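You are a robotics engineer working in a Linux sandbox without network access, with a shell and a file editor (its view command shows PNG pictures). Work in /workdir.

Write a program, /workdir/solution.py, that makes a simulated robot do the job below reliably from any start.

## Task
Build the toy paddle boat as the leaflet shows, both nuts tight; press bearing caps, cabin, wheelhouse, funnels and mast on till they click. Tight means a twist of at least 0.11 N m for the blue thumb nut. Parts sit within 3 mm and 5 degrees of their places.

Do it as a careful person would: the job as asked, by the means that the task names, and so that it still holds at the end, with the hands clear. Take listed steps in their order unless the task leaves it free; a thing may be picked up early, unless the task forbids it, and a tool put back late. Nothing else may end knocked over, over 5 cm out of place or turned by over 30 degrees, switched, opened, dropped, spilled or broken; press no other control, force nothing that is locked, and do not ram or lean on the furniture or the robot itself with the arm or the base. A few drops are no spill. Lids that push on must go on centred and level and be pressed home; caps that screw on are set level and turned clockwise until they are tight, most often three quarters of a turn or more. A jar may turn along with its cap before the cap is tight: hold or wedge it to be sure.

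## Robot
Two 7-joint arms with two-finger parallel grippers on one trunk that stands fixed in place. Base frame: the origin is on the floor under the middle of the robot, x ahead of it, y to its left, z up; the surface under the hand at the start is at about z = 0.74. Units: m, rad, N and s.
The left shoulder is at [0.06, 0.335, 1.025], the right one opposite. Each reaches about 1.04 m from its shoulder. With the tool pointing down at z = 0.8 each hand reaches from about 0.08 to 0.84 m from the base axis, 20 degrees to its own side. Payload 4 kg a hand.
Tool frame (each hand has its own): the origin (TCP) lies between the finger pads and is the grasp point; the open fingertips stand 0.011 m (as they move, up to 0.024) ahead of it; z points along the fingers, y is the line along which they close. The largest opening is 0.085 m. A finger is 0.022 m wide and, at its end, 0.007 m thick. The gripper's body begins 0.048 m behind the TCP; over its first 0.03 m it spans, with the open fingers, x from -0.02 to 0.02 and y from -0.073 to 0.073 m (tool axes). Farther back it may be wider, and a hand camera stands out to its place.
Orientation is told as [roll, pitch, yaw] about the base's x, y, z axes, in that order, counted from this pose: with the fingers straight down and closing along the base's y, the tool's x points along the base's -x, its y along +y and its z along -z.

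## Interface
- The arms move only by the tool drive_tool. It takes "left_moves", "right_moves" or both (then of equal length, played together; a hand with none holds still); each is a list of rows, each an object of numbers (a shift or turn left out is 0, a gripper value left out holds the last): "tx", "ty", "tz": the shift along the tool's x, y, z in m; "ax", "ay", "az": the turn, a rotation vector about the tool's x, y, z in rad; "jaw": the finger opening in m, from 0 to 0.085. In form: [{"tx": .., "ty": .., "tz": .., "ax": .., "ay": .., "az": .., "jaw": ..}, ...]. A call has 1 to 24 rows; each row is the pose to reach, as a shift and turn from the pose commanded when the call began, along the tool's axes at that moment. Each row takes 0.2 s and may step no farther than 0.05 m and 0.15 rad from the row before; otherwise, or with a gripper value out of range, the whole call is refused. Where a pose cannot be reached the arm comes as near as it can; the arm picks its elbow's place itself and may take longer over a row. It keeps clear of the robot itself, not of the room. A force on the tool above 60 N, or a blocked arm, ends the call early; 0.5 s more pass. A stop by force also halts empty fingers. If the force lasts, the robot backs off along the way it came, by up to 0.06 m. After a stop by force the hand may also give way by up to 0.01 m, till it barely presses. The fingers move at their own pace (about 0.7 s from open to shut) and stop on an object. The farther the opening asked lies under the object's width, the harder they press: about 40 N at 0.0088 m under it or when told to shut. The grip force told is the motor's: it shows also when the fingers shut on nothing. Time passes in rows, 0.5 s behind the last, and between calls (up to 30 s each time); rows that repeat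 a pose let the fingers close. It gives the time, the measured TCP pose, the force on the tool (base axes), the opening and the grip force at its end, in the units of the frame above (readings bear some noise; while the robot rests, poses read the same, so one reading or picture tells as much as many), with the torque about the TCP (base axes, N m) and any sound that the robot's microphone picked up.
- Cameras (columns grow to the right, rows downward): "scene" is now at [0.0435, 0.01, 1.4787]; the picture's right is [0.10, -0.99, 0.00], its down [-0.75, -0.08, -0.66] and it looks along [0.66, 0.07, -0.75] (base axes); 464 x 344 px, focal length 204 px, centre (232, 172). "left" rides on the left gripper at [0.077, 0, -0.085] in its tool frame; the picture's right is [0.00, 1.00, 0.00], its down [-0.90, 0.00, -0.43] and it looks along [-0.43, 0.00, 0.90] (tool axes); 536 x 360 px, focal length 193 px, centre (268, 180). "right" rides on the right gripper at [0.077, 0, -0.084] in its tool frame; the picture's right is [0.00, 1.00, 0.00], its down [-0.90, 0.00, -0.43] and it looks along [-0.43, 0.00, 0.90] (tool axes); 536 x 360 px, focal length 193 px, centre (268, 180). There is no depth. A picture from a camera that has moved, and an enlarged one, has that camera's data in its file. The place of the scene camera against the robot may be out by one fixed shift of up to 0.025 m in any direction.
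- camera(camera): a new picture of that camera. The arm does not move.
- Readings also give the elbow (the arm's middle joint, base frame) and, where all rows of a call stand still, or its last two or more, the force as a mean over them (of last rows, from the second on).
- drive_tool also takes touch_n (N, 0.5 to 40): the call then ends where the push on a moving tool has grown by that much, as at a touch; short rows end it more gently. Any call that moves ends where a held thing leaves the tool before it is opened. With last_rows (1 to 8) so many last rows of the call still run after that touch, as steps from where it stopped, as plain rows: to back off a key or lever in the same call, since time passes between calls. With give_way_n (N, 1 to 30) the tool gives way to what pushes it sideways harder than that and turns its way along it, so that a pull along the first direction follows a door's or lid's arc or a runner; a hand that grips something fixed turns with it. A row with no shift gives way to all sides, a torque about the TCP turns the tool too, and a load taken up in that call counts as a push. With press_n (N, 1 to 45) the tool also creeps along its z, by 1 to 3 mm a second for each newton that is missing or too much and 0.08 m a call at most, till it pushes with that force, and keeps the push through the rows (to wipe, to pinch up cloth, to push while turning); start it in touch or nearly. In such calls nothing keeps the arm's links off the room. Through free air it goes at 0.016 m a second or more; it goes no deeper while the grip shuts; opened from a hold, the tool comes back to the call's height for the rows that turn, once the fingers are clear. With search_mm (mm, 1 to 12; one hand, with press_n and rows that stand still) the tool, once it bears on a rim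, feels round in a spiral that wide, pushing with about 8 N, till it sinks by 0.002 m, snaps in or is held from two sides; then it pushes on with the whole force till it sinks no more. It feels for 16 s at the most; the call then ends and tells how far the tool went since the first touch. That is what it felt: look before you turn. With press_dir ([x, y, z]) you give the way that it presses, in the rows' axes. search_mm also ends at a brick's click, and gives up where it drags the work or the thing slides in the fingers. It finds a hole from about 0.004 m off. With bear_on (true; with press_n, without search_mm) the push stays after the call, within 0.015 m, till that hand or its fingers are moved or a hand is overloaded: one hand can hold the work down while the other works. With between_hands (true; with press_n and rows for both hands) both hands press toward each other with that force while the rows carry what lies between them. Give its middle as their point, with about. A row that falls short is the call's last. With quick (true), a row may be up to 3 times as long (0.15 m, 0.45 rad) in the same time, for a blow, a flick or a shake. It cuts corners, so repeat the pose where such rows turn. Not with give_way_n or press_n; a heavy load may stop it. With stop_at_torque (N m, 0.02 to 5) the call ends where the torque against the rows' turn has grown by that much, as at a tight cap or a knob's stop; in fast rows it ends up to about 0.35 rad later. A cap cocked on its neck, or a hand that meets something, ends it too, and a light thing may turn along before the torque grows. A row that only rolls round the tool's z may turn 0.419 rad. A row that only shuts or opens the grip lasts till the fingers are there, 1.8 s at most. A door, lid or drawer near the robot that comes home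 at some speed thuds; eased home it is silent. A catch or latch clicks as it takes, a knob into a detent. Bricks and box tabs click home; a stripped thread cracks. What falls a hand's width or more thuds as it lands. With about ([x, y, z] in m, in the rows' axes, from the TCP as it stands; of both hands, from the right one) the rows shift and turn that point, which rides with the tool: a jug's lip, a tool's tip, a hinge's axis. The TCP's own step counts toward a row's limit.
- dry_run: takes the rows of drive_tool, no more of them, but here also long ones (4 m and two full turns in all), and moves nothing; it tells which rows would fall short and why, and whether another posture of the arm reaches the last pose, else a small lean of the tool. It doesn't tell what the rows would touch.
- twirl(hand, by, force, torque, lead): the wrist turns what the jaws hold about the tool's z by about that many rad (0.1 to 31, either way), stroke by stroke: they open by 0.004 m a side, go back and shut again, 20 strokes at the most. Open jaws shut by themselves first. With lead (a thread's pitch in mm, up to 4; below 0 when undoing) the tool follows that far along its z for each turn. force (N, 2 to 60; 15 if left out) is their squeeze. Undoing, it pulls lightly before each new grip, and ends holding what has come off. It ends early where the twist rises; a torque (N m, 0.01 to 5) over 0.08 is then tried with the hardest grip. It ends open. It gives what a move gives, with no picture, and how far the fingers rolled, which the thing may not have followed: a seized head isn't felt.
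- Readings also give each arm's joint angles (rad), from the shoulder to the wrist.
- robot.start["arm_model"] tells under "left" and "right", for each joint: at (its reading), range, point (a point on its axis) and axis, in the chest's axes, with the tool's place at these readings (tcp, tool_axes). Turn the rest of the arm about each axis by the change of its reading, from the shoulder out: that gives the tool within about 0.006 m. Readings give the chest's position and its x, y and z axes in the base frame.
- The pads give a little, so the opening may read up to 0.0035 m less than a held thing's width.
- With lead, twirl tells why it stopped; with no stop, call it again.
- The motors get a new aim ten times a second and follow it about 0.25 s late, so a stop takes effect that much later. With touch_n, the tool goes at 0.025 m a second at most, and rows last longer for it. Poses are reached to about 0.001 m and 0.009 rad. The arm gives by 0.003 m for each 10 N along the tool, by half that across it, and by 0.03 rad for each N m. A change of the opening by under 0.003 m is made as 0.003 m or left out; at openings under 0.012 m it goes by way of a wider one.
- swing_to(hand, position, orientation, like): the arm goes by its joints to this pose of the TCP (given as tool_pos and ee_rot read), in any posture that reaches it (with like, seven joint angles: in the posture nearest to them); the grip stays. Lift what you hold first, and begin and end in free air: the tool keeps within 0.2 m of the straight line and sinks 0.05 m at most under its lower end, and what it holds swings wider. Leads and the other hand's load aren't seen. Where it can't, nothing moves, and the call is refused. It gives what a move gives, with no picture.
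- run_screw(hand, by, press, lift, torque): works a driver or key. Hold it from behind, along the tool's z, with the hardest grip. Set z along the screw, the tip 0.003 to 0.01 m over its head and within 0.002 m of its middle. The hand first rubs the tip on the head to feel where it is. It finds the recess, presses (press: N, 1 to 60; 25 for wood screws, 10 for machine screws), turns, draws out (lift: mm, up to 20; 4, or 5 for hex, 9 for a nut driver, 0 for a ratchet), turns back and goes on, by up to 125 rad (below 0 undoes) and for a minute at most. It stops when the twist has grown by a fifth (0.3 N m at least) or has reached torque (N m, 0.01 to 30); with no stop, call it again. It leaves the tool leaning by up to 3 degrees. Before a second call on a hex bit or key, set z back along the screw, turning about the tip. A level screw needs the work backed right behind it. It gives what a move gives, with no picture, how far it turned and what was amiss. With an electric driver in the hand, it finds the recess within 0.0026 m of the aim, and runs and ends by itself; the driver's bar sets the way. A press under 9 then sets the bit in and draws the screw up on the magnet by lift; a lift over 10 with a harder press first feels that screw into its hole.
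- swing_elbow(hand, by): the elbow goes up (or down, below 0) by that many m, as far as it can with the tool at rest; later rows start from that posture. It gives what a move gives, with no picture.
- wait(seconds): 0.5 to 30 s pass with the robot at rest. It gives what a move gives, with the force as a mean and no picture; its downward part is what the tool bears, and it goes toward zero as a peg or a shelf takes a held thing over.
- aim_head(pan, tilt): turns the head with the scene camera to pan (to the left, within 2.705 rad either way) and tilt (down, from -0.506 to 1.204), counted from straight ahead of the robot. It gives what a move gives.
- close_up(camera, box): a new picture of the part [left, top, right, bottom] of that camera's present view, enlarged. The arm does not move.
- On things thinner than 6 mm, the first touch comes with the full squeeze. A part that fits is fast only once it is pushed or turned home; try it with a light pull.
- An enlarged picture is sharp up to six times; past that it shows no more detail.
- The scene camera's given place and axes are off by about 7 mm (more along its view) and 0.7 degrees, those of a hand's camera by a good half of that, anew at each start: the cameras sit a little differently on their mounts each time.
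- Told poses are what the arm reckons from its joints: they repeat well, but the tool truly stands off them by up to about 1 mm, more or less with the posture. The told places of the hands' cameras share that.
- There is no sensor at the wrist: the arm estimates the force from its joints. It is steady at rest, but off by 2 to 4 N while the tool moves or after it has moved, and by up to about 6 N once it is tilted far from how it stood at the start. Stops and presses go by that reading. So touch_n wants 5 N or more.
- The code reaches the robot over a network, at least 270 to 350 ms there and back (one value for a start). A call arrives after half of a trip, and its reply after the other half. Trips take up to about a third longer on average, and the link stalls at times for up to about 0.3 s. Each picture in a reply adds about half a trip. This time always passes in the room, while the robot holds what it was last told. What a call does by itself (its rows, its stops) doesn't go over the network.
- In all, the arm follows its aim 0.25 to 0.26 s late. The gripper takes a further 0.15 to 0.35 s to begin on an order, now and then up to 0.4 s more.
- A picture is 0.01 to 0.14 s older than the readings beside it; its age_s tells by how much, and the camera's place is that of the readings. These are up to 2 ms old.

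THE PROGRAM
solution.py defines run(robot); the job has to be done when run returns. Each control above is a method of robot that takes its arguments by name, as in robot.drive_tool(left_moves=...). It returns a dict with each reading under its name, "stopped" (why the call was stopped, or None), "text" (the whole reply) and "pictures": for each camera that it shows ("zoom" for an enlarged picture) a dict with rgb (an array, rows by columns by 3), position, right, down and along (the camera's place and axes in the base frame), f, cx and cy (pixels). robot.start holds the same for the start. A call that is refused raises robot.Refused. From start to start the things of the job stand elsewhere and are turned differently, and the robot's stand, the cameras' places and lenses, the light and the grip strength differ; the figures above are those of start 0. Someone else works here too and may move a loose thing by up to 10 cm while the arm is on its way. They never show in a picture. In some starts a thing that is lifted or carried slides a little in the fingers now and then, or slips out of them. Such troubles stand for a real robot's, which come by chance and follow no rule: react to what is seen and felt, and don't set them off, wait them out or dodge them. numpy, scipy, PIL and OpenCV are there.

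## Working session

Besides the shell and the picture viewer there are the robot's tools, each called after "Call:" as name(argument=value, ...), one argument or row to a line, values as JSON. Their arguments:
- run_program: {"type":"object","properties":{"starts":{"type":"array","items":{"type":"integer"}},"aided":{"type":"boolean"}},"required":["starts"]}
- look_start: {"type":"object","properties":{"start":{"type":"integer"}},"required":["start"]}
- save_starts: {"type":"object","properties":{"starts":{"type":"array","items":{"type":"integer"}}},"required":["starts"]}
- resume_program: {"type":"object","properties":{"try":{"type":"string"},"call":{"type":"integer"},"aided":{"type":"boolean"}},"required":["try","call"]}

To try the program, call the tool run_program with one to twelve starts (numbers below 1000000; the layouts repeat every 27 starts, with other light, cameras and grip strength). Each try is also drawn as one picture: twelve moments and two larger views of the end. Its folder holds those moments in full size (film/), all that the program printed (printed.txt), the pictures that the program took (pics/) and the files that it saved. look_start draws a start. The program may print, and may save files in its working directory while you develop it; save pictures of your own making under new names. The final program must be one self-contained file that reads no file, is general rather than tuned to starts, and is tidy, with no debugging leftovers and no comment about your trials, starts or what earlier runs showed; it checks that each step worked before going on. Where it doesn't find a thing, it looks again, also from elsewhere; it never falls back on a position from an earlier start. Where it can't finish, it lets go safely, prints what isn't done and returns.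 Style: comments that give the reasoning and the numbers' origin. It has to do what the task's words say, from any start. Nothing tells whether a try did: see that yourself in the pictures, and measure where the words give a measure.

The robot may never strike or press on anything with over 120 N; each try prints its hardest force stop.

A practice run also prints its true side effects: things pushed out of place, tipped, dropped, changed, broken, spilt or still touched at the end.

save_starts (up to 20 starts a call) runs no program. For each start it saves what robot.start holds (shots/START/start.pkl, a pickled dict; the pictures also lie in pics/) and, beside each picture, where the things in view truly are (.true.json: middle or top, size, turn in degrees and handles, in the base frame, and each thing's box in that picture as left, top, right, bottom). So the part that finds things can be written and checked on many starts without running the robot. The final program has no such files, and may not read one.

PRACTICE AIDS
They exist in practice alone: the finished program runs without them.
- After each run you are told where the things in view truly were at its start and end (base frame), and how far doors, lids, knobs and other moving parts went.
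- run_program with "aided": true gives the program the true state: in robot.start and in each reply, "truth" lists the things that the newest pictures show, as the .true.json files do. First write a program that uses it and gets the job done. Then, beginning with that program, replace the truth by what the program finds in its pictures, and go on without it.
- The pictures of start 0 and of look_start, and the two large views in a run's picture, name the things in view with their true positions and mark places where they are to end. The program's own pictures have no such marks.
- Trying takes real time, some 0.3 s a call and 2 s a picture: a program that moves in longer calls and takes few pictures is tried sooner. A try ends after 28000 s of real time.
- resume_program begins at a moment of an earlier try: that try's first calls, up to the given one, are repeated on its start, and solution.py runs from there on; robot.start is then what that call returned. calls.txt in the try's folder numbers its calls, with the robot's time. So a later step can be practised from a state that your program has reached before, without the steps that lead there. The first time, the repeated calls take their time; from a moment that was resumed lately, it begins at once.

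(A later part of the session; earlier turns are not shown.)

```bash
cd /workdir; for s in 81 88 95; do echo "#### $s"; grep -E "^\* (TROUBLE|DEV|sight|rescue|odd|stray|GIVEN)|^== checkpoint rec" runs/025_start$s/log.txt | sed 's/array//g;s/Pinch//' | cut -c1-200 | awk 'NR<=200' | uniq | head -75; done
```

```text
#### 81
* DEV DROP float [642.6  74.8 842.7]
* TROUBLE let go on purpose
== checkpoint recover float call 98
* odd float [([669.36,  72.07]), ([659.65,  16.31])]
* sight float [669.36  72.07 760.  ] [661.83  58.87 759.47] 0.525 [-0.93  0.01 -0.38] [666.8   53.27 772.36] 747.921
* TROUBLE no hand can get the float out and upright
== checkpoint recover float call 143
* odd float [([669.35,  72.24]), ([660.94,  15.44])]
* sight float [669.35  72.24 760.  ] [661.7   59.14 759.32] 0.519 [-0.92  0.01 -0.38] [666.73  53.31 771.91] 747.466
* TROUBLE no hand can get the float out and upright
== checkpoint recover float call 188
* odd float [([669.01,  71.61]), ([660.32,  15.71])]
* sight float [669.01  71.61 760.  ] [661.97  58.4  759.66] 0.521 [-0.92  0.01 -0.39] [666.79  53.04 772.71] 748.198
* TROUBLE no hand can get the float out and upright
== checkpoint recover float call 233
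* odd float [([669.66,  70.82]), ([660.47,  15.7 ])]
* sight float [669.66  70.82 760.  ] [661.63  58.69 759.55] 0.536 [-0.93  0.   -0.37] [666.77  53.27 772.26] 747.89
* TROUBLE no hand can get the float out and upright
== checkpoint recover float call 278
* odd float [([668.93,  71.87]), ([660.68,  15.67])]
* sight float [668.93  71.87 760.  ] [662.16  58.87 759.39] 0.519 [-0.92  0.01 -0.39] [667.09  53.16 772.64] 748.141
* TROUBLE no hand can get the float out and upright
* GIVEN UP float
* DEV DROP wheel [616.5 166.2 870.5]
* TROUBLE let go on purpose
== checkpoint recover wheel call 339
* odd wheel [([614.69, 164.78]), ([954.4 , 291.18]), ([ 543.  , -252.98]), ([531.9, 294.7])]
* sight wheel [614.69 164.78 760.  ] [616.76 166.46 776.82] 0.553 [-0.33 -0.   -0.94] [616.71 166.44 770.5 ] 743.575
* rescue wheel left 11.007 (axis=1, width=48.4, point=(0, 0, 48)) 60.4 take [-0.  0. -1.] -1.289 put [ 0.  0. -1.] -0.0 [589.91 280.   740.3 ] [-0. -0.  1.]
* stray 0.917 [-0.07 -0.02 -0.19]
* sight wheel [589.91 280.   766.9 ] [541.61 279.45 771.68] 0.557 [-0.38 -0.   -0.92] [539.31 279.73 766.9 ] 740.0
* DEV DROP cap [654.8 178.1 837.6]
* TROUBLE let go on purpose
== checkpoint recover cap call 434
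* odd cap [([516.69,  80.73]), ([516.54,  40.54]), ([516.08, 284.11]), ([ 517.18, -182.27]), ([516.36, 235.04]), ([516.37, 194.71]), ([ 517.29, -244.67]), ([517.98, -69.1 ]), ([698.28,  65.71])]
* sight cap [516.69  80.73 760.  ] [528.69 131.73 837.  ] 0.0 [0.67 0.12 0.73] [543.9  114.98 833.5 ] 818.923
* sight cap [516.54  40.54 760.  ] [530.79  94.54 834.  ] 0.065 [0.32 0.93 0.18] [532.51  94.25 826.73] 815.844
* sight cap [516.08 284.11 760.  ] [517.49 231.35 774.18] 0.007 [-0.9   0.22  0.37] [505.6  240.92 769.69] 753.222
* sight cap [ 517.18 -182.27  760.  ] [ 541.93 -141.77  851.25] 0.101 [-0.89  0.41  0.22] [ 548.02 -147.04  850.05] 833.61
* sight cap [516.36 235.04 760.  ] [508.56 184.64 744.  ] 0.025 [-0.12 -0.87  0.47] [507.32 185.28 749.28] 740.0
* sight cap [516.37 194.71 760.  ] [570.37 164.71 756.  ] 0.0 [-0.11 -0.18  0.98] [578.17 163.   751.04] 743.032
* TROUBLE the cap is not to be seen
== checkpoint recover cap call 617
* odd cap [([516.41, 275.38]), ([516.86, -54.05]), ([516.94, -94.15]), ([ 518.07, -202.84]), ([ 518.19, -243.22]), ([517.84, 206.64]), ([517.43,  75.75]), ([699.79,  62.76]), ([716.15,  25.98])]
* sight cap [516.41 275.38 760.  ] [516.05 223.3  768.96] 0.008 [-0.9   0.17  0.41] [505.76 234.52 773.02] 756.66
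* sight cap [516.86 -54.05 760.  ] [537.86  -0.05 844.5 ] 0.087 [-0.57 -0.24  0.78] [536.18   7.41 840.14] 826.104
* sight cap [516.94 -94.15 760.  ] [ 509.44 -148.15  759.  ] 0.014 [-0.    0.94  0.33] [ 515.9  -138.14  747.18] 740.0
* sight cap [ 518.07 -202.84  760.  ] [ 542.07 -150.84  851.  ] 0.233 [ 0.91  0.35 -0.22] [ 548.32 -151.47  860.04] 843.558
* rescue cap right 55.56 (axis=2, width=11.8, point=(0, 0, 6)) 23.8 take [-0.29 -0.22 -0.93] 1.638 put [ 0.07  0.   -1.  ] 0.0 [578.27 -94.   754.75] [ 1. -0.  0.]
* stray 0.185 [-0.77 -2.24  0.02]
* TROUBLE the cap is not where it lay
== checkpoint recover cap call 689
* odd cap [([ 517.04, -214.84]), ([516.82, -54.72]), ([516.81, -95.36]), ([515.85, 285.26]), ([517.47, 204.94]), ([517.18,  31.65]), ([517.65,  97.74]), ([670.21, 162.05]), ([700.55,  59.63])]
* sight cap [ 517.04 -214.84  760.  ] [ 526.09 -169.66  797.96] 0.0 [-0.98 -0.07 -0.19] [ 520.14 -158.89  790.9 ] 775.073
* sight cap [516.82 -54.72 760.  ] [537.82  -0.72 843.  ] 0.101 [0.25 0.95 0.19] [536.58   4.63 842.06] 832.042
* sight cap [516.81 -95.36 760.  ] [ 507.81 -149.36  760.5 ] 0.01 [-0.16  0.93  0.33] [ 515.55 -138.6   749.28] 740.0
* sight cap [515.85 285.26 760.  ] [513.99 233.83 764.14] 0.001 [-0.91  0.18  0.37] [511.59 244.81 756.4 ] 740.0
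* sight cap [517.47 204.94 760.  ] [517.15 153.62 773.68] 0.017 [0.02 0.22 0.97] [510.78 157.79 781.25] 774.231
* sight cap [517.18  31.65 760.  ] [526.18   8.85 810.6 ] 0.0 [-0.64  0.75  0.15] [536.55   9.47 806.18] 791.774
* TROUBLE the cap is not to be seen
== checkpoint recover cap call 808
* odd cap [([517.16, -54.14]), ([517.06, -94.2 ]), ([516.38, 278.98]), ([ 516.99, -203.83]), ([ 517.05, -243.9 ]), ([517.48, 205.49]), ([517.35, 101.55]), ([517.3 ,  61.22]), ([671.11, 161.65])]
* sight cap [517.16 -54.14 760.  ] [538.16  -0.14 844.5 ] 0.062 [-0.56 -0.24  0.79] [536.06   7.11 840.35] 826.425
* sight cap [517.06 -94.2  760.  ] [ 508.06 -148.2   760.5 ] 0.011 [0.89 0.28 0.36] [ 509.11 -153.81  767.91] 751.381
* sight cap [516.38 278.98 760.  ] [509.63 226.11 748.88] 0.0 [ 1.   -0.07 -0.07] [516.1  246.36 755.42] 740.0
* sight cap [ 516.99 -203.83  760.  ] [ 541.74 -152.08  851.25] 0.22 [ 0.93  0.28 -0.22] [ 548.07 -153.71  861.06] 844.618
* rescue cap right 55.055 (axis=2, width=11.8, point=(0, 0, 6)) 23.8 take [-0.29 -0.22 -0.93] 1.637 put [-0.  0. -1.] 0.0 [578.27 -94.   754.75] [ 1. -0.  0.]
* stray 0.204 [-0.59  0.71 -0.  ]
* TROUBLE the cap is not where it lay
== checkpoint recover cap call 882
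* odd cap [([516.55, -71.65]), ([ 517.1 , -203.32]), ([ 517.2 , -244.01]), ([517.12, 268.45]), ([517.5, 224.3]), ([517.42, 183.86]), ([517.78,  94.03]), ([517.71,  53.7 ]), ([671.66, 161.51])]
* sight cap [516.55 -71.65 760.  ] [529.3  -54.4  813.75] 0.0 [-0.6   0.16  0.78] [539.69 -51.08 798.61] 784.5
* sight cap [ 517.1  -203.32  760.  ] [ 541.1  -150.82  850.5 ] 0.119 [ 0.9   0.38 -0.22] [ 544.99 -156.25  846.87] 830.403
* sight cap [ 517.2  -244.01  760.  ] [ 530.7  -206.51  813.  ] 0.023 [0.01 0.21 0.98] [ 519.66 -211.7   823.29] 816.451
* sight cap [517.12 268.45 760.  ] [507.12 214.45 745.  ] 0.048 [-0.05 -0.01  1.  ] [516.97 201.6  746.5 ] 740.0
#### 88
* DEV DROP wheel [654.8 143.2 871. ]
* TROUBLE let go on purpose
== checkpoint recover wheel call 121
* odd wheel [([662.09, 139.28]), ([789.21,  21.42]), ([539.19, 126.47]), ([ 536.18, -352.03]), ([ 539.45, -471.81]), ([ 534.16, -401.09])]
* sight wheel [662.09 139.28 760.  ] [658.97 124.43 771.04] 0.532 [-0.22  0.   -0.98] [659.51 123.06 766.92] 740.0
* DEV DROP cap [657.2 136.8 839.2]
* TROUBLE let go on purpose
== checkpoint recover cap call 196
* sight cap [611.57 258.13 746.  ] [614.03 255.45 742.05] 0.457 [ 0.02  0.01 -1.  ] [611.   257.65 745.95] 740.0
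* rescue cap left 55.291 (axis=1, width=11.8, point=(0, 0, 6)) 23.8 take [ 0.95  0.01 -0.32] -1.486 put [-0.33  0.   -0.94] -0.524 [603.46 197.   754.75] [-1.  0.  0.]
* stray 0.613 [ 0.23  0.04 -0.04]
* TROUBLE the fingers met something on their way down to the cap
== checkpoint recover cap call 230
* sight cap [610.95 258.14 745.99] [613.95 255.66 741.35] 0.458 [ 0.   -0.01 -1.  ] [611.16 257.79 745.71] 740.0
* rescue cap left 55.194 (axis=1, width=11.8, point=(0, 0, 6)) 23.8 take [ 0.95  0.01 -0.32] -1.498 put [-0.31  0.   -0.95] -0.262 [604.06 198.45 754.75] [ 1. -0. -0.]
* stray 0.775 [ 0.1  -0.1   0.09]
* TROUBLE the fingers met something on their way down to the cap
== checkpoint recover cap call 265
* sight cap [611.14 258.58 746.  ] [613.99 255.79 741.49] 0.462 [-0.01 -0.   -1.  ] [611.13 257.68 745.77] 740.0
* rescue cap left 55.244 (axis=1, width=11.8, point=(0, 0, 6)) 23.8 take [ 0.95  0.   -0.32] -1.503 put [-0.32  0.   -0.95] -0.0 [604.27 200.   754.75] [ 1. -0.  0.]
* stray 0.8 [0.2  0.11 0.01]
* TROUBLE the fingers met something on their way down to the cap
== checkpoint recover cap call 300
* sight cap [611.31 258.64 746.  ] [614.   255.77 742.07] 0.45 [-0.   -0.01 -1.  ] [611.3  257.79 745.71] 740.0
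* rescue cap left 56.35 (axis=1, width=11.8, point=(0, 0, 6)) 23.8 take [ 0.85 -0.01 -0.52] -1.534 put [-0.52  0.   -0.85] 0.785 [602.51 204.24 754.75] [-1.  0.  0.]
* stray 0.547 [-0.75 -0.01 -0.05]
* sight cap [598.27 200.   754.75] [599.81 199.46 754.06] 0.464 [-1. -0. -0.] [599.3  200.18 754.77] 740.0
* rescue cap right 18.087 (axis=1, width=11.8, point=(0, 0, 6)) 23.8 take [ 0.95 -0.   -0.32] 0.794 put [-0.32  0.   -0.95] 2.356 [578.27  60.   739.63] [0. 0. 1.]
* stray 0.667 [-0.24  1.11  0.03]
* TROUBLE the fingers met something on their way down to the cap
== checkpoint recover cap call 357
* sight cap [603.13 196.2  746.01] [599.63 199.6  753.51] 0.477 [-1. -0. -0.] [599.41 200.23 754.79] 740.0
* rescue cap right 18.098 (axis=1, width=11.8, point=(0, 0, 6)) 23.8 take [ 0.95 -0.   -0.32] 0.821 put [-0.32  0.   -0.95] 2.356 [578.27  60.   739.63] [0. 0. 1.]
* stray 0.764 [-0.44  1.16  0.1 ]
* TROUBLE the fingers met something on their way down to the cap
* GIVEN UP cap
* TROUBLE the fingers did not close on the cap
== checkpoint recover cap call 406
* sight cap [781.43 428.82 745.99] [784.49 427.98 741.24] 0.475 [-0.01 -0.01  1.  ] [781.47 429.05 745.79] 740.0
* DEV DROP funnel [690.  -31.  916.1]
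* TROUBLE let go on purpose
== checkpoint recover funnel call 711
* odd funnel [([752.78,  42.92]), ([712.37, -25.44]), ([516.82, -69.96]), ([760.96, -21.71]), ([ 517.85, -196.64]), ([518.39, 207.66]), ([ 517.72, -241.89]), ([517.98,  89.79]), ([517.82,  49.24])]
* sight funnel [752.78  42.92 760.  ] [759.01  -2.68 755.86] 0.0 [-0.98  0.    0.2 ] [746.77   5.88 753.03] 740.0
* sight funnel [712.37 -25.44 760.  ] [721.8  -54.44 809.29] 0.171 [-0.48  0.06 -0.88] [717.71 -54.89 809.07] 787.457
* sight funnel [516.82 -69.96 760.  ] [520.72 -24.92 789.02] 0.0 [-0.99  0.03 -0.15] [521.92 -15.5  777.98] 764.802
* sight funnel [760.96 -21.71 760.  ] [760.84 -28.33 744.75] 0.004 [ 0.75 -0.66  0.04] [757.56 -36.65 750.17] 740.0
* sight funnel [ 517.85 -196.64  760.  ] [ 527.31 -149.09  800.84] 0.0 [-0.98 -0.    0.2 ] [ 525.13 -156.09  789.29] 776.401
* sight funnel [518.39 207.66 760.  ] [525.19 155.46 799.4 ] 0.0 [-0.98 -0.   -0.22] [513.39 154.83 784.73] 770.462
* TROUBLE the funnel is not to be seen
== checkpoint recover funnel call 886
* odd funnel [([752.39,  43.48]), ([711.06, -24.62]), ([770.28, -50.57]), ([ 516.64, -205.77]), ([517.21, 264.97]), ([516.65, -89.43]), ([755.67,  -0.37]), ([518.12, 206.29]), ([518.04,  34.41])]
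* sight funnel [752.39  43.48 760.  ] [755.84   6.97 753.96] 0.0 [-0.98 -0.01  0.22] [744.78  12.86 753.31] 740.0
* sight funnel [711.06 -24.62 760.  ] [720.45 -53.83 811.57] 0.154 [-0.5   0.08 -0.86] [717.55 -54.75 809.31] 787.713
* sight funnel [770.28 -50.57 760.  ] [722.42 -54.43 805.29] 0.0 [-0.73  0.01 -0.68] [730.47 -53.09 796.38] 775.863
* sight funnel [ 516.64 -205.77  760.  ] [ 527.72 -156.69  804.92] 0.0 [-0.97  0.02  0.25] [ 525.23 -164.65  793.99] 780.232
* sight funnel [517.21 264.97 760.  ] [528.21 211.97 810.  ] 0.0 [-0.83 -0.01  0.56] [526.49 221.92 798.89] 780.509
* sight funnel [516.65 -89.43 760.  ] [521.86 -42.81 791.27] 0.0 [-0.94  0.03 -0.34] [516.   -34.63 787.68] 771.511
* TROUBLE no hand can get the hull out and upright
== checkpoint recover funnel call 972
* odd funnel [([753.35,  41.82]), ([770.04, -50.71]), ([709.51, -24.39]), ([517.14, 205.9 ]), ([517.31, 264.55]), ([516.46, -70.68]), ([ 517.  , -197.05]), ([755.88,  -2.13]), ([517.79,  84.82])]
* sight funnel [753.35  41.82 760.  ] [756.35   4.6  754.61] 0.0 [-0.99 -0.    0.16] [745.28  11.7  752.22] 740.0
* sight funnel [770.04 -50.71 760.  ] [721.26 -53.97 803.61] 0.0 [-0.77 -0.01 -0.64] [728.38 -55.2  793.53] 773.408
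* sight funnel [709.51 -24.39 760.  ] [719.88 -53.76 811.5 ] 0.027 [-0.9   0.01  0.43] [713.63 -48.08 816.95] 800.283
* sight funnel [517.14 205.9  760.  ] [524.64 153.77 798.56] 0.0 [-0.61  0.07  0.79] [524.73 160.74 794.9 ] 774.159
* sight funnel [517.31 264.55 760.  ] [528.31 211.55 810.  ] 0.0 [-0.77 -0.03  0.64] [526.   221.04 798.43] 779.083
* sight funnel [516.46 -70.68 760.  ] [ 509.37 -124.14  763.64] 0.0 [-0.99  0.    0.14] [ 503.58 -128.46  751.88] 740.0
* TROUBLE no hand can get the hull out and upright
== checkpoint recover funnel call 1060
* odd funnel [([754.08,  39.36]), ([769.78, -50.97]), ([718.57, -22.3 ]), ([ 516.66, -195.07]), ([ 516.74, -235.45]), ([517.39,  86.84]), ([517.12,  46.4 ]), ([757.09,  -8.91]), ([517.66, -69.97])]
* sight funnel [754.08  39.36 760.  ] [755.48   8.47 754.27] 0.0 [-0.98  0.    0.21] [743.8   14.62 753.17] 740.0
* sight funnel [769.78 -50.97 760.  ] [721.66 -54.34 804.62] 0.0 [-0.71  0.02 -0.7 ] [730.36 -52.51 795.72] 775.014
* sight funnel [718.57 -22.3  760.  ] [720.69 -54.42 810.88] 0.174 [-0.46  0.06 -0.89] [717.44 -54.88 809.06] 787.458
* sight funnel [ 516.66 -195.07  760.  ] [ 534.44 -142.79  830.78] 0.0 [-0.79 -0.01 -0.61] [ 529.4  -134.71  816.7 ] 796.868
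* sight funnel [ 516.74 -235.45  760.  ] [ 545.24 -194.95  852.  ] 0.061 [-0.54  0.11  0.84] [ 538.73 -183.83  855.61] 834.612
#### 95
* DEV DROP cap [671.7 203.4 838.8]
* TROUBLE let go on purpose
== checkpoint recover cap call 128
* sight cap [687.74 313.49 745.99] [689.01 313.34 743.57] 0.428 [-0.01  1.   -0.02] [688.03 314.24 745.93] 740.0
* rescue cap left 51.697 (axis=0, width=29.8, point=(0, 0, 6)) 41.8 take [ 0.    0.01 -1.  ] 0.587 put [ 0.02  0.   -1.  ] -0.262 [572.47 261.55 745.62] [0. 1. 0.]
* stray 0.875 [-0.19 -0.73  0.02]
* sight cap [578.27 260.   745.62] [580.23 259.33 742.77] 0.375 [0.02 1.   0.04] [578.97 259.95 746.09] 740.0
* rescue cap left 18.83 (axis=0, width=29.8, point=(0, 0, 6)) 41.8 take [-0.3  -0.02 -0.96] -0.259 put [ 0.94  0.   -0.34] -0.262 [578.27 260.   739.63] [-0. -0.  1.]
* stray 0.819 [-0.68  0.47 -0.14]
* TROUBLE the left hand can't reach [558. 265. 881.]
== checkpoint recover cap call 193
* sight cap [577.23 259.22 745.98] [580.04 258.55 742.41] 0.47 [-0.02 -0.01  1.  ] [578.66 259.23 745.92] 740.0
* TROUBLE the cap doesn't go into its place
== checkpoint recover cap call 277
* sight cap [578.06 259.35 745.99] [580.59 259.03 742.67] 0.476 [0.01 0.02 1.  ] [579.   259.32 745.86] 740.0
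* TROUBLE the cap doesn't go into its place
== checkpoint recover cap call 364
* sight cap [578.32 259.12 745.98] [580.93 258.65 742.64] 0.466 [-0.01  0.01  1.  ] [579.4  259.42 745.8 ] 740.0
* TROUBLE the cap doesn't go into its place
== checkpoint recover cap call 452
* sight cap [579.47 258.75 745.99] [581.99 257.34 741.28] 0.42 [-0.    1.    0.01] [580.88 258.35 745.73] 740.0
* rescue cap left 19.188 (axis=0, width=29.8, point=(0, 0, 6)) 41.8 take [-0.3   0.   -0.96] -0.259 put [ 0.95  0.   -0.3 ] -0.262 [578.27 260.   739.63] [-0.  0.  1.]
* stray 0.833 [-1.66  1.03  0.02]
* TROUBLE the left hand can't reach [558. 266. 881.]
* GIVEN UP cap
* DEV DROP purple sailor [682.6 -42.4 841.7]
* TROUBLE let go on purpose
== checkpoint recover purple sailor call 682
* odd purple sailor [([545.21, 342.38]), ([ 668.77, -106.21]), ([735.6 , 347.24]), ([531.41, -56.89]), ([692.66, 355.37]), ([531.15, 279.54]), ([743.45, -76.99])]
* sight purple sailor [545.21 342.38 760.  ] [569.43 394.58 841.35] 0.0 [-0.39  0.14  0.91] [559.63 398.5  826.17] 806.472
* sight purple sailor [ 668.77 -106.21  760.  ] [ 669.86 -103.34  750.41] 0.389 [-1.   -0.02 -0.03] [ 673.65 -109.44  748.52] 740.0
* rescue purple sailor right 17.916 (axis=1, width=17.4, point=(0, 0, 13)) 29.4 take [-0.43  0.   -0.9 ] -1.02 put [ 0.91  0.   -0.41] 0.262 [ 579.86 -240.    740.  ] [-0. -0.  1.]
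* stray 0.739 [0.19 0.33 0.31]
* TROUBLE the right hand can't reach [ 562. -245.  884.]
== checkpoint recover purple sailor call 751
* odd purple sailor [([553.1 , 106.53]), ([546.93,   8.72]), ([ 670.97, -107.61]), ([537.7 , -62.35]), ([ 530.22, -386.43])]
* sight purple sailor [553.1  106.53 760.  ] [527.9  160.53 805.2 ] 0.0 [-0.24  0.01 -0.97] [528.28 164.62 792.95] 774.907
* sight purple sailor [546.93   8.72 760.  ] [553.43 -44.68 816.65] 0.0 [-0.45 -0.01  0.89] [552.41 -40.4  812.16] 792.458
* sight purple sailor [ 670.97 -107.61  760.  ] [ 669.72 -103.74  750.38] 0.386 [-1.   -0.04 -0.02] [ 673.96 -110.04  748.57] 740.0
* rescue purple sailor right 16.829 (axis=1, width=17.4, point=(0, 0, 13)) 29.4 take [-0.3   0.   -0.96] -1.02 put [ 0.96  0.   -0.28] 0.262 [ 579.86 -240.    740.  ] [-0.  0.  1.]
* stray 0.686 [0.46 0.36 0.18]
* TROUBLE the right hand can't reach [ 561. -245.  884.]
== checkpoint recover purple sailor call 833
* odd purple sailor [([555.9 , 118.82]), ([552.69,  78.79]), ([544.66,  12.75]), ([543.02, -28.46]), ([ 669.87, -106.37]), ([ 531.72, -102.5 ]), ([ 530.89, -387.44])]
* sight purple sailor [555.9  118.82 760.  ] [533.4  172.82 805.5 ] 0.021 [ 0.28 -0.16  0.95] [528.27 168.26 795.72] 776.158
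* sight purple sailor [552.69  78.79 760.  ] [533.19 132.79 814.5 ] 0.0 [-0.36 -0.13 -0.92] [532.69 130.27 806.6 ] 788.192
* sight purple sailor [544.66  12.75 760.  ] [543.59 -35.12 780.97] 0.0 [-0.52  0.11 -0.85] [553.83 -43.08 787.36] 769.054
* sight purple sailor [543.02 -28.46 760.  ] [529.02  24.54 744.  ] 0.0 [-0.47 -0.04 -0.88] [522.03  21.27 767.35] 748.935
* sight purple sailor [ 669.87 -106.37  760.  ] [ 671.49 -102.45  751.04] 0.384 [-1.    0.   -0.03] [ 675.5  -108.85  748.52] 740.0
* rescue purple sailor right 18.007 (axis=1, width=17.4, point=(0, 0, 13)) 29.4 take [-0.43  0.   -0.9 ] -1.03 put [ 0.91  0.   -0.4 ] 0.262 [ 579.86 -240.    740.  ] [-0.  0.  1.]
* stray 0.761 [0.48 0.   0.29]
* TROUBLE the right hand can't reach [ 561. -245.  883.]
== checkpoint recover purple sailor call 931
* odd purple sailor [([539.51, 119.34]), ([ 670.22, -106.35]), ([532.92,  77.45]), ([530.67,  17.03])]
* sight purple sailor [539.51 119.34 760.  ] [516.11 164.09 839.14] 0.0 [-0.72  0.13 -0.68] [517.66 154.44 822.29] 805.141
* sight purple sailor [ 670.22 -106.35  760.  ] [ 671.58 -101.85  750.82] 0.358 [-1.    0.    0.02] [ 675.79 -108.39  749.03] 740.0
* rescue purple sailor right 15.7 (axis=1, width=17.4, point=(0, 0, 13)) 29.4 take [-0.3   0.   -0.96] -1.042 put [ 0.95  0.   -0.32] 0.262 [ 579.86 -240.    740.  ] [-0. -0.  1.]
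* stray 0.514 [ 0.66 -0.66 -0.04]
* TROUBLE the right hand can't reach [ 562. -245.  883.]
== checkpoint recover purple sailor call 1005
* odd purple sailor [([554.21, 121.6 ]), ([550.93,  81.44]), ([544.39,   9.6 ]), ([541.9 , -30.76]), ([ 670.57, -105.  ])]
* sight purple sailor [554.21 121.6  760.  ] [531.71 175.6  805.5 ] 0.019 [-0.28  0.16  0.95] [527.94 170.03 798.17] 778.622
* sight purple sailor [550.93  81.44 760.  ] [529.93 135.44 813.  ] 0.0 [-0.33 -0.05 -0.94] [529.22 143.98 794.19] 775.865
* sight purple sailor [544.39   9.6  760.  ] [531.64 -43.65 744.75] 0.0 [-0.66 -0.   -0.75] [521.91 -41.2  767.09] 749.36
* sight purple sailor [541.9  -30.76 760.  ] [528.9   22.24 744.  ] 0.0 [-0.48 -0.03 -0.88] [521.37  19.81 766.24] 747.835
* sight purple sailor [ 670.57 -105.    760.  ] [ 672.3  -101.54  750.46] 0.382 [-1.    0.   -0.04] [ 675.85 -108.03  748.58] 740.0
* rescue purple sailor right 17.722 (axis=1, width=17.4, point=(0, 0, 13)) 29.4 take [-0.43  0.   -0.9 ] -1.058 put [ 0.92  0.   -0.4 ] 0.262 [ 579.86 -240.    740.  ] [-0.  0.  1.]
* stray 0.741 [ 0.11 -0.38  0.25]
* TROUBLE the right hand can't reach [ 561. -245.  883.]
* GIVEN UP purple sailor
* TROUBLE the right hand can't reach [663. -52. 857.]
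== checkpoint recover ring call 1154
* sight ring [ 577.51 -120.84  744.9 ] [ 578.28 -121.45  746.88] 0.588 [-0.  0.  1.] [ 578.36 -121.05  745.01] 740.0
* TROUBLE the right hand can't reach [663. -52. 857.]
== checkpoint recover ring call 1208
```

```bash
cd /workdir; cat > tools/joints.py <<'E'
import pickle,sys,numpy as np
np.set_printoptions(precision=2,suppress=True,linewidth=200)
run,side,a,b=sys.argv[1],sys.argv[2],int(sys.argv[3]),int(sys.argv[4]);base=int(sys.argv[5]) if len(sys.argv)>5 else 0
C=pickle.load(open(f'/workdir/runs/{run}/calls.pkl','rb'));last=None
for i in range(a-1-base,min(len(C),b-base)):
    n,kw,r=C[i]
    if side+'_moves' in kw or kw.get('hand')==side:
        if side+'_tool_pos' not in r: print(i+1+base,n,r['text'][:200]);continue
        p=np.array(r[side+'_tool_pos'])*1e3
        if last is not None and np.abs(p-last).max()<1.5: continue
        last=p
        print(i+1+base,n[:5],len(kw.get(side+'_moves',[])),p.round(),np.array(r[side+'_ee_rot']),np.array(r[side+'_joint angles']),'el',np.array(r[side+'_elbow']),*[l[:110] for l in r['text'].split('\n') if not l.startswith(('left_','right_','chest','head','time_s','left joints','right joints'))])
E
python3 - <<'E'
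import pickle,numpy as np
s=pickle.load(open('/workdir/shots/0/start.pkl','rb'));m=s['arm_model']
for k,v in m['right'].items(): print(' ',k,v)
print({k:v for k,v in m['left'].items() if k not in('at','range','point','axis')}, [k for k in m])
E
python3 tools/joints.py 025_start96 left 138 178; echo;  python3 tools/joints.py 025_start96 left 395 420
```

```text
  at [-0.1213, 0.55885, -0.80111, 1.33797, 0.39636, 1.40639, 2.47592]
  range [[-3.05433, 3.05433], [-2.19911, 2.19911], [-3.05433, 3.05433], [0.03491, 2.53073], [-3.05433, 3.05433], [-2.04204, 2.04204], [-3.05433, 3.05433]]
  point [[0.06, -0.33, -0.1284], [0.0594, -0.3353, 0.0], [0.1693, -0.3552, 0.1784], [0.2767, -0.3638, 0.3592], [0.4351, -0.2319, 0.3276], [0.5172, -0.1672, 0.3102], [0.5171, -0.1671, 0.1428]]
  axis [[0.0, 0.0, 1.0], [0.1211, 0.9926, 0.0], [-0.5263, 0.0642, -0.8479], [-0.5202, 0.7645, 0.3807], [-0.7759, -0.6093, 0.1634], [-0.6176, 0.7865, -0.0002], [-0.0003, 0.0, 1.0]]
  slides [False, False, False, False, False, False, False]
  tcp [0.5172, -0.1671, 0.0007]
  tool_axes [[-1.0, 0.0, -0.0003], [0.0, 1.0, 0.0], [0.0003, 0.0, -1.0]]
{'slides': [False, False, False, False, False, False, False], 'tcp': [0.5176, 0.1675, -0.0374], 'tool_axes': [[-1.0, -0.0002, -0.0033], [-0.0002, 1.0, -0.0009], [0.0033, -0.0009, -1.0]]} ['left', 'right']
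139 drive 5 [569.  98. 834.] [0.   0.   2.96] [ 0.53  0.79  0.19  1.38 -0.17  0.98 -0.12] el [0.32 0.18 1.32]
140 drive 2 [570.  97. 830.] [0.   0.   2.96] [ 0.53  0.8   0.19  1.39 -0.17  0.97 -0.12] el [0.32 0.18 1.32]
142 drive 2 [569.  97. 807.] [0.   0.   2.95] [ 0.52  0.83  0.18  1.4  -0.17  0.92 -0.11] el [0.33 0.18 1.31]
143 drive 9 [570.  97. 775.] [0.   0.   2.95] [ 0.52  0.88  0.17  1.42 -0.18  0.85 -0.1 ] el [0.34 0.17 1.29]
145 drive 3 [570.  97. 843.] [ 0.01 -0.01  2.95] [ 0.52  0.79  0.17  1.35 -0.16  1.02 -0.11] el [0.32 0.19 1.32]
146 drive 9 [586. 380. 843.] [ 0.   -0.01  2.88] [-0.    0.72  0.16  1.49 -0.13  0.94  0.46] el [0.34 0.34 1.34]
147 drive 3 [585. 380. 787.] [ 0.   -0.01  2.88] [-0.01  0.81  0.14  1.54 -0.14  0.81  0.47] el [0.36 0.34 1.31]
148 drive 12 [586. 380. 776.] [ 0.   -0.01  2.88] [-0.01  0.83  0.14  1.54 -0.14  0.79  0.47] el [0.37 0.34 1.31] stopped in row 11 (left hand): the force on the tool changed by as much as was asked; the commanded pose now l
150 drive 3 [586. 380. 820.] [ 0.   -0.01  2.88] [-0.01  0.76  0.15  1.51 -0.13  0.89  0.46] el [0.35 0.34 1.33]
151 drive 2 [586. 380. 834.] [ 0.   -0.01  2.88] [-0.01  0.73  0.15  1.5  -0.13  0.92  0.46] el [0.34 0.34 1.34]
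152 drive 6 [416. 368. 918.] [ 0.    0.3  -3.06] [ 0.1   0.12  0.25  2.27 -0.11  0.47  0.15] el [0.11 0.33 1.44]
154 drive 5 [529. 484. 918.] [-0.    0.3  -3.06] [-0.2   0.39  0.23  1.87 -0.3   0.62  0.53] el [0.22 0.37 1.41]
156 drive 5 [606. 383. 919.] [-0.01  0.3  -3.06] [ 0.09  0.5   0.27  1.69 -0.22  0.68  0.2 ] el [0.26 0.32 1.39]
158 drive 5 [545. 274. 919.] [-0.    0.3  -3.06] [ 0.43  0.39  0.36  1.89 -0.14  0.59 -0.09] el [0.21 0.27 1.41]
160 drive 11 [587. 386. 877.] [ 0.01 -0.3  -1.84] [-0.02  0.8   0.46  1.32 -0.59  1.33 -0.71] el [0.36 0.34 1.32]
161 drive 3 [588. 386. 828.] [ 0.   -0.3  -1.84] [-0.03  0.87  0.44  1.36 -0.62  1.23 -0.67] el [0.38 0.35 1.29]
163 drive 2 [587. 385. 805.] [-0.   -0.3  -1.84] [-0.01  0.91  0.46  1.38 -0.65  1.2  -0.64] el [0.39 0.34 1.28]
164 drive 10 [587. 385. 773.] [-0.   -0.3  -1.84] [-0.02  0.95  0.44  1.39 -0.67  1.14 -0.61] el [0.4  0.34 1.27]
166 drive 4 [587. 385. 878.] [ 0.   -0.3  -1.83] [-0.01  0.8   0.48  1.31 -0.59  1.33 -0.71] el [0.36 0.34 1.31]
167 drive 16 [572. 381. 877.] [ 0.31  1.16 -2.84] [-1.01  1.37 -1.15  2.53 -0.1  -1.35  1.09] el [0.27 0.68 1.11] left hand out of reach, approached as far as the arm can: row 15 (row 15: joint 4 at its end (1 is at the shou
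168 drive 3 [575. 382. 876.] [ 0.22  1.2  -2.93] [-1.07  1.8  -1.49  2.53 -0.18 -1.49  1.66] el [0.25 0.7  0.94] left hand out of reach, approached as far as the arm can: row 2 (row 2: joint 4 at its end (1 is at the should
177 drive 2 [577. 382. 885.] [ 0.1   1.24 -3.05] [-1.07  1.81 -1.49  2.53 -0.13 -1.5   1.72] el [0.25 0.69 0.93] left hand out of reach, approached as far as the arm can: row 1 (row 1: joint 4 at its end (1 is at the should
178 drive 2 [579. 382. 892.] [ 0.1   1.24 -3.05] [-1.06  1.76 -1.48  2.53 -0.15 -1.49  1.68] el [0.25 0.7  0.95] left hand out of reach, approached as far as the arm can: row 1 (row 1: joint 4 at its end (1 is at the should

408 drive 5 [520. 308. 919.] [-0.    0.3   3.08] [-0.82  0.94 -1.57  1.95 -1.9  -1.19  2.07] el [0.28 0.58 1.28]
410 drive 5 [647. 405. 918.] [-0.    0.3   3.08] [-0.81  1.1  -1.48  1.5  -1.87 -1.28  2.52] el [0.31 0.61 1.22]
412 drive 5 [710. 295. 918.] [-0.    0.3   3.08] [-0.48  1.13 -1.41  1.27 -1.85 -1.33  2.44] el [0.39 0.52 1.21]
414 drive 5 [633. 196. 919.] [-0.    0.3   3.08] [-0.38  1.04 -1.41  1.51 -1.85 -1.3   2.1 ] el [0.39 0.48 1.24]
416 drive 6 [688. 284. 843.] [-0.02  0.02  2.51] [-0.34  1.48 -1.79  1.05 -1.52 -1.79  3.06] el [0.45 0.48 1.07] left hand out of reach, approached as far as the arm can: row 5 (row 5: joint 7 at its end (1 is at the should
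```

```bash
cd /workdir; for s in 85 88; do grep -B4 "TROUBLE the fingers met" runs/025_start$s/log.txt | grep -v "^\*" | grep -v picture | cut -c1-200; done; echo; for s in 81 87 88 96; do grep -B7 "TROUBLE the fingers did not" runs/025_start$s/log.txt | cut -c1-200; done; echo; grep -B6 "TROUBLE the ring is not" runs/025_start81/log.txt | cut -c1-180 | head -24
```

```text
  #183 l drive n=2 d=[-11.0, 0.5, 15.2, 8.9] jaw=0.0418 -> [775.  281.  803.2] F [0.8, 2.2, -1.9] Tz -0.01 w 42.2 0.0  
  #184 l drive touch_n=7 n=11 d=[-20.4, 0.1, 30.0, 0.7] -> [775.9 281.1 779.9] F [1.0, -2.0, 1.1] Tz 0.27 w 42.2 0.6 stopped in row 9 (left hand): the force on the tool changed  
  #229 l drive n=2 d=[-37.2, -0.9, 12.1, 3.9] jaw=0.0238 -> [610.2 273.7 774.2] F [1.3, 0.7, 4.2] Tz -0.59 w 23.9 0.1  
  #230 l drive touch_n=7 n=5 d=[-15.0, -0.3, 4.8, -0.5] -> [610.8 274.7 763. ] F [1.8, 2.1, 3.6] Tz -0.64 w 23.9 0.0 stopped in row 5 (left hand): the force on the tool changed  
--
  #264 l drive n=2 d=[-37.6, -0.6, 12.4, -0.2] jaw=0.0238 -> [610.7 273.8 773.9] F [2.7, 0.8, 1.8] Tz -0.73 w 23.9 0.1  
  #265 l drive touch_n=7 n=5 d=[-14.6, 0.0, 4.7, -0.4] -> [610.7 274.6 763.8] F [0.7, 0.8, 2.1] Tz -0.52 w 23.9 0.1 stopped in row 5 (left hand): the force on the tool changed  
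--
  #299 l drive n=2 d=[-37.7, -0.4, 12.4, 0.7] jaw=0.0238 -> [610.4 273.8 774.2] F [-0.9, 2.0, 4.6] Tz -0.26 w 23.9 0.1  
  #300 l drive touch_n=7 n=5 d=[-14.8, -0.1, 4.7, 1.2] -> [610.8 274.1 762.4] F [-0.1, 1.6, 1.8] Tz -0.47 w 23.9 0.0 stopped in row 5 (left hand): the force on the tool changed  
--
  #356 r drive n=2 d=[-20.5, -1.0, 7.3, -1.8] jaw=0.0238 -> [584.3 185.7 792. ] F [4.8, -4.3, -1.6] Tz 0.88 w 24.3 0.0  
  #357 r drive touch_n=7 n=10 d=[-31.7, 0.1, 10.5, -0.9] -> [584.9 185.2 763.9] F [4.7, -3.5, -1.9] Tz 0.81 w 24.3 0.1 stopped in row 10 (right hand): the force on the tool change 
--
  #393 r drive n=2 d=[-20.4, -1.3, 7.3, 1.2] jaw=0.0238 -> [584.3 185.5 792.3] F [4.1, -3.0, -1.3] Tz 0.66 w 23.9 0.0  
  #394 r drive touch_n=7 n=10 d=[-31.8, 0.1, 10.6, -0.7] -> [585.2 185.9 764.1] F [3.5, -5.1, 0.0] Tz 0.85 w 23.9 0.1 stopped in row 10 (right hand): the force on the tool change 

  #1243 r drive n=9 d=[-45.8, 280.0, -14.0, 602.4] jaw=0.06 -> [ 685.8 -224.8  839.2] F [1.7, 1.9, 2.0] Tz -0.12 w 60.0 0.1  
  #1244 picture 660 zoom 1.4
  #1245 picture 661 zoom 6.0
* inspect nut [(0.781, array([-0.2 , -0.47,  0.08]), 0.0)]
  #1246 r drive n=2 d=[-4.8, 0.6, 30.6, -1.1] jaw=0.033600000000000005 -> [ 685.2 -225.2  808.3] F [2.9, 0.9, 1.7] Tz -0.26 w 34.0 0.0  
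  #1247 r drive touch_n=7 n=11 d=[-5.8, 0.1, 38.7, -1.1] -> [ 685.3 -225.7  769.6] F [2.7, -0.2, 2.6] Tz -0.1 w 34.0 0.0  
  #1248 r drive n=3 d=[0.0, 0.0, 0.0, 0.0] jaw=0.010600000000000002 -> [ 685.4 -225.7  769.9] F [3.0, 1.1, 1.6] Tz -0.09 w 10.7 0.0  
* TROUBLE the fingers did not close on the nut
  #68 l drive n=8 d=[-14.2, -268.7, -12.2, 210.7] jaw=0.06 -> [597.9 278.7 842.4] F [0.8, 0.2, 1.3] Tz 0.2 w 60.3 0.1  
  #69 picture 29 zoom 1.7
  #70 picture 30 zoom 6.0
* inspect weight [(0.852, array([-0.27,  0.35, -0.07]), -0.0)]
  #71 l drive n=3 d=[-0.2, -0.3, 53.8, 1.4] jaw=0.036 -> [597.6 278.8 788.3] F [1.3, 1.1, 1.4] Tz 0.2 w 36.3 0.1  
  #72 l drive touch_n=7 n=5 d=[0.1, -0.0, 15.7, 1.4] -> [597.7 279.  772.7] F [0.5, 2.0, 1.0] Tz 0.42 w 36.3 0.0  
  #73 l drive n=3 d=[0.0, 0.0, 0.0, 0.0] jaw=0.013 -> [597.6 279.  772.6] F [0.5, 1.9, 1.1] Tz 0.42 w 13.5 0.2  
* TROUBLE the fingers did not close on the weight
  #401 l drive n=8 d=[179.3, -3.8, 192.9, -98.5] jaw=0.06 -> [717.2 432.8 836. ] F [0.1, -0.6, 2.1] Tz 0.06 w 60.0 0.1  
  #402 picture 166 zoom 1.5
  #403 picture 167 zoom 6.0
* inspect cap [(0.891, array([ 0.02,  0.06, -0.12]), 1.68)]
  #404 l drive n=3 d=[0.4, 0.1, 56.0, -10.0] jaw=0.0418 -> [717.6 433.7 780.7] F [0.5, -2.2, 1.7] Tz -0.09 w 42.0 0.1  
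  #405 l drive touch_n=7 n=5 d=[0.0, 0.2, 14.4, -1.3] -> [717.3 433.4 766.3] F [-1.8, -1.9, 3.6] Tz -0.02 w 42.0 0.1  
  #406 l drive n=3 d=[0.0, 0.0, 0.0, 0.0] jaw=0.0188 -> [717.3 432.9 766.3] F [-1.8, -1.5, 2.4] Tz -0.05 w 18.8 0.1  
* TROUBLE the fingers did not close on the cap
  #288 l drive n=13 d=[25.5, -102.0, 84.7, -1503.8] jaw=0.06 -> [584.9 220.6 845.2] F [-0.8, 1.0, 0.1] Tz -0.15 w 60.5 0.1  
  #289 picture 115 zoom 1.3
  #290 picture 116 zoom 6.0
* inspect float [(0.807, array([-0.04,  0.1 , -0.13]), 1.3)]
  #291 l drive n=3 d=[-0.1, 0.0, 49.6, 4.4] jaw=0.047700000000000006 -> [585.  220.3 795.7] F [-0.5, 1.1, -0.9] Tz -0.04 w 48.2 0.0  
  #292 l drive touch_n=7 n=7 d=[0.0, -0.0, 20.7, -2.4] -> [585.1 220.  774.6] F [-2.1, 0.5, 1.3] Tz 0.03 w 48.2 0.1  
  #293 l drive n=3 d=[0.0, 0.0, 0.0, 0.0] jaw=0.024700000000000003 -> [585.2 220.  774.9] F [-2.0, 0.4, 1.2] Tz 0.03 w 24.5 0.1  
* TROUBLE the fingers did not close on the float

  #1573 r drive n=2 d=[1.7, 0.4, -10.7, -0.5] jaw=0.046 -> [578.8 -19.3 846.1] F [3.0, 2.6, 1.6] Tz -0.24 w 46.5 0.1  
  #1574 r drive touch_n=7 n=22 d=[-12.0, 0.0, 79.7, -0.5] -> [578.3 -19.3 765.5] F [2.0, 2.9, 0.3] Tz -0.09 w 46.5 0.0  
  #1575 r drive n=3 d=[0.0, 0.0, 0.0, 0.0] jaw=0.023 -> [578.5 -19.3 766. ] F [2.3, 2.9, 0.4] Tz -0.1 w 33.3 37.3  
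  #1576 picture 775 zoom 5.4
* load ring 0.199 [-0.16 -0.03  0.02] [-0.53  1.13  0.  ] [0.16 0.13 0.14]
* slid ring 0 0.202 [-0.17 -0.02  0.02] [-0.52  1.14  0.  ]
* TROUBLE the ring is not in the fingers as it should be
--
  #1621 r drive n=2 d=[1.5, 0.4, -10.5, 0.7] jaw=0.046 -> [579.1 -19.1 846.5] F [4.4, 2.1, -1.4] Tz -0.17 w 46.5 0.1  
  #1622 r drive touch_n=7 n=22 d=[-11.9, 0.2, 79.8, 0.7] -> [580.1 -19.4 765.8] F [5.4, 0.4, 1.2] Tz 0.02 w 46.5 0.0  
  #1623 r drive n=3 d=[0.0, 0.0, 0.0, 0.0] jaw=0.023 -> [580.2 -19.5 766.1] F [5.3, 0.5, 1.6] Tz 0.02 w 33.3 38.4  
  #1624 picture 798 zoom 5.4
* load ring 0.202 [-0.28  0.    0.  ] [-0.05  0.41 -0.  ] [0.17 0.13 0.15]
* slid ring 0 0.199 [-0.28  0.   -0.  ] [-0.04  0.41 -0.  ]
* TROUBLE the ring is not in the fingers as it should be
--
  #1669 r drive n=2 d=[1.6, 0.2, -10.4, 1.0] jaw=0.046 -> [579.5 -19.7 846.5] F [3.9, 0.6, 0.8] Tz -0.04 w 46.5 0.0  
  #1670 r drive touch_n=7 n=22 d=[-12.1, -0.2, 79.6, 1.0] -> [579.1 -19.5 765.5] F [2.7, 1.6, 0.6] Tz 0.01 w 46.5 0.0  
  #1671 r drive n=3 d=[0.0, 0.0, 0.0, 0.0] jaw=0.023 -> [579.3 -19.4 766. ] F [5.1, 1.7, 1.5] Tz 0.02 w 32.8 36.9  
  #1672 picture 821 zoom 5.4
* load ring 0.274 [ 0.1  -0.02  0.  ] [0.1 0.8 0. ] [0.16 0.13 0.14]
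* slid ring 0 0.271 [ 0.1  -0.02  0.  ] [0.11 0.79 0.  ]
* TROUBLE the ring is not in the fingers as it should be
--
```

```bash
cd /workdir && ls && wc -l src/*.py && ls dev tools runs | head -120
```

```text
__pycache__
dev
pics
runs
shots
solution.py
src
start0
tools
view
    11 src/00_head.py
   214 src/10_geometry.py
   166 src/20_parts.py
   188 src/30_vision.py
   244 src/40_find.py
   132 src/45_stray.py
   179 src/50_hand.py
   228 src/60_plan.py
   592 src/70_build.py
    20 src/80_run.py
  1974 total
dev:
ba.py
drop.py
e1.py
e2.py
e3.py
e4.py
e5.py
e6.py
e7.py
e8.py
fingfit.py
full.py
geo.pkl
geofit.py
harness.py
inject.py
lay.py
lib0.py
models.py
off.py
ortho.py
tcal.py
tcap.py
tfind.py
tplan.py
tres.py
tstray.py

runs:
002_start0
003_start0
003_start1
003_start2
003_start3
004_start0
005_start0
006_start0
007_start3
007_start3_cal.pkl
008_start3
009_start3
010_start3
011_start0
012_start1
012_start11
012_start13
012_start16
012_start17
012_start2
012_start4
012_start5
012_start7
012_start9
013_start2
014_start2
015_start2
016_start2
017_start2
018_start2
019_start0
019_start16
019_start2
019_start4
019_start5
019_start7
020_start2
021_start16
021_start2
021_start4
021_start7
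022_start27
022_start28
022_start30
022_start32
022_start33
022_start35
022_start36
022_start37
022_start38
022_start39
022_start40
022_start44
023_start54
023_start55
023_start57
023_start59
023_start60
023_start62
024_start81
025_start100
025_start81
025_start84
025_start85
025_start87
025_start88
025_start89
025_start91
025_start93
025_start95
025_start96
025_start99

tools:
closes.py
ed.py
final.py
joints.py
mk.sh
mk0.sh
montage.py
nut.py
res.sh
shots.py
slides.py
```

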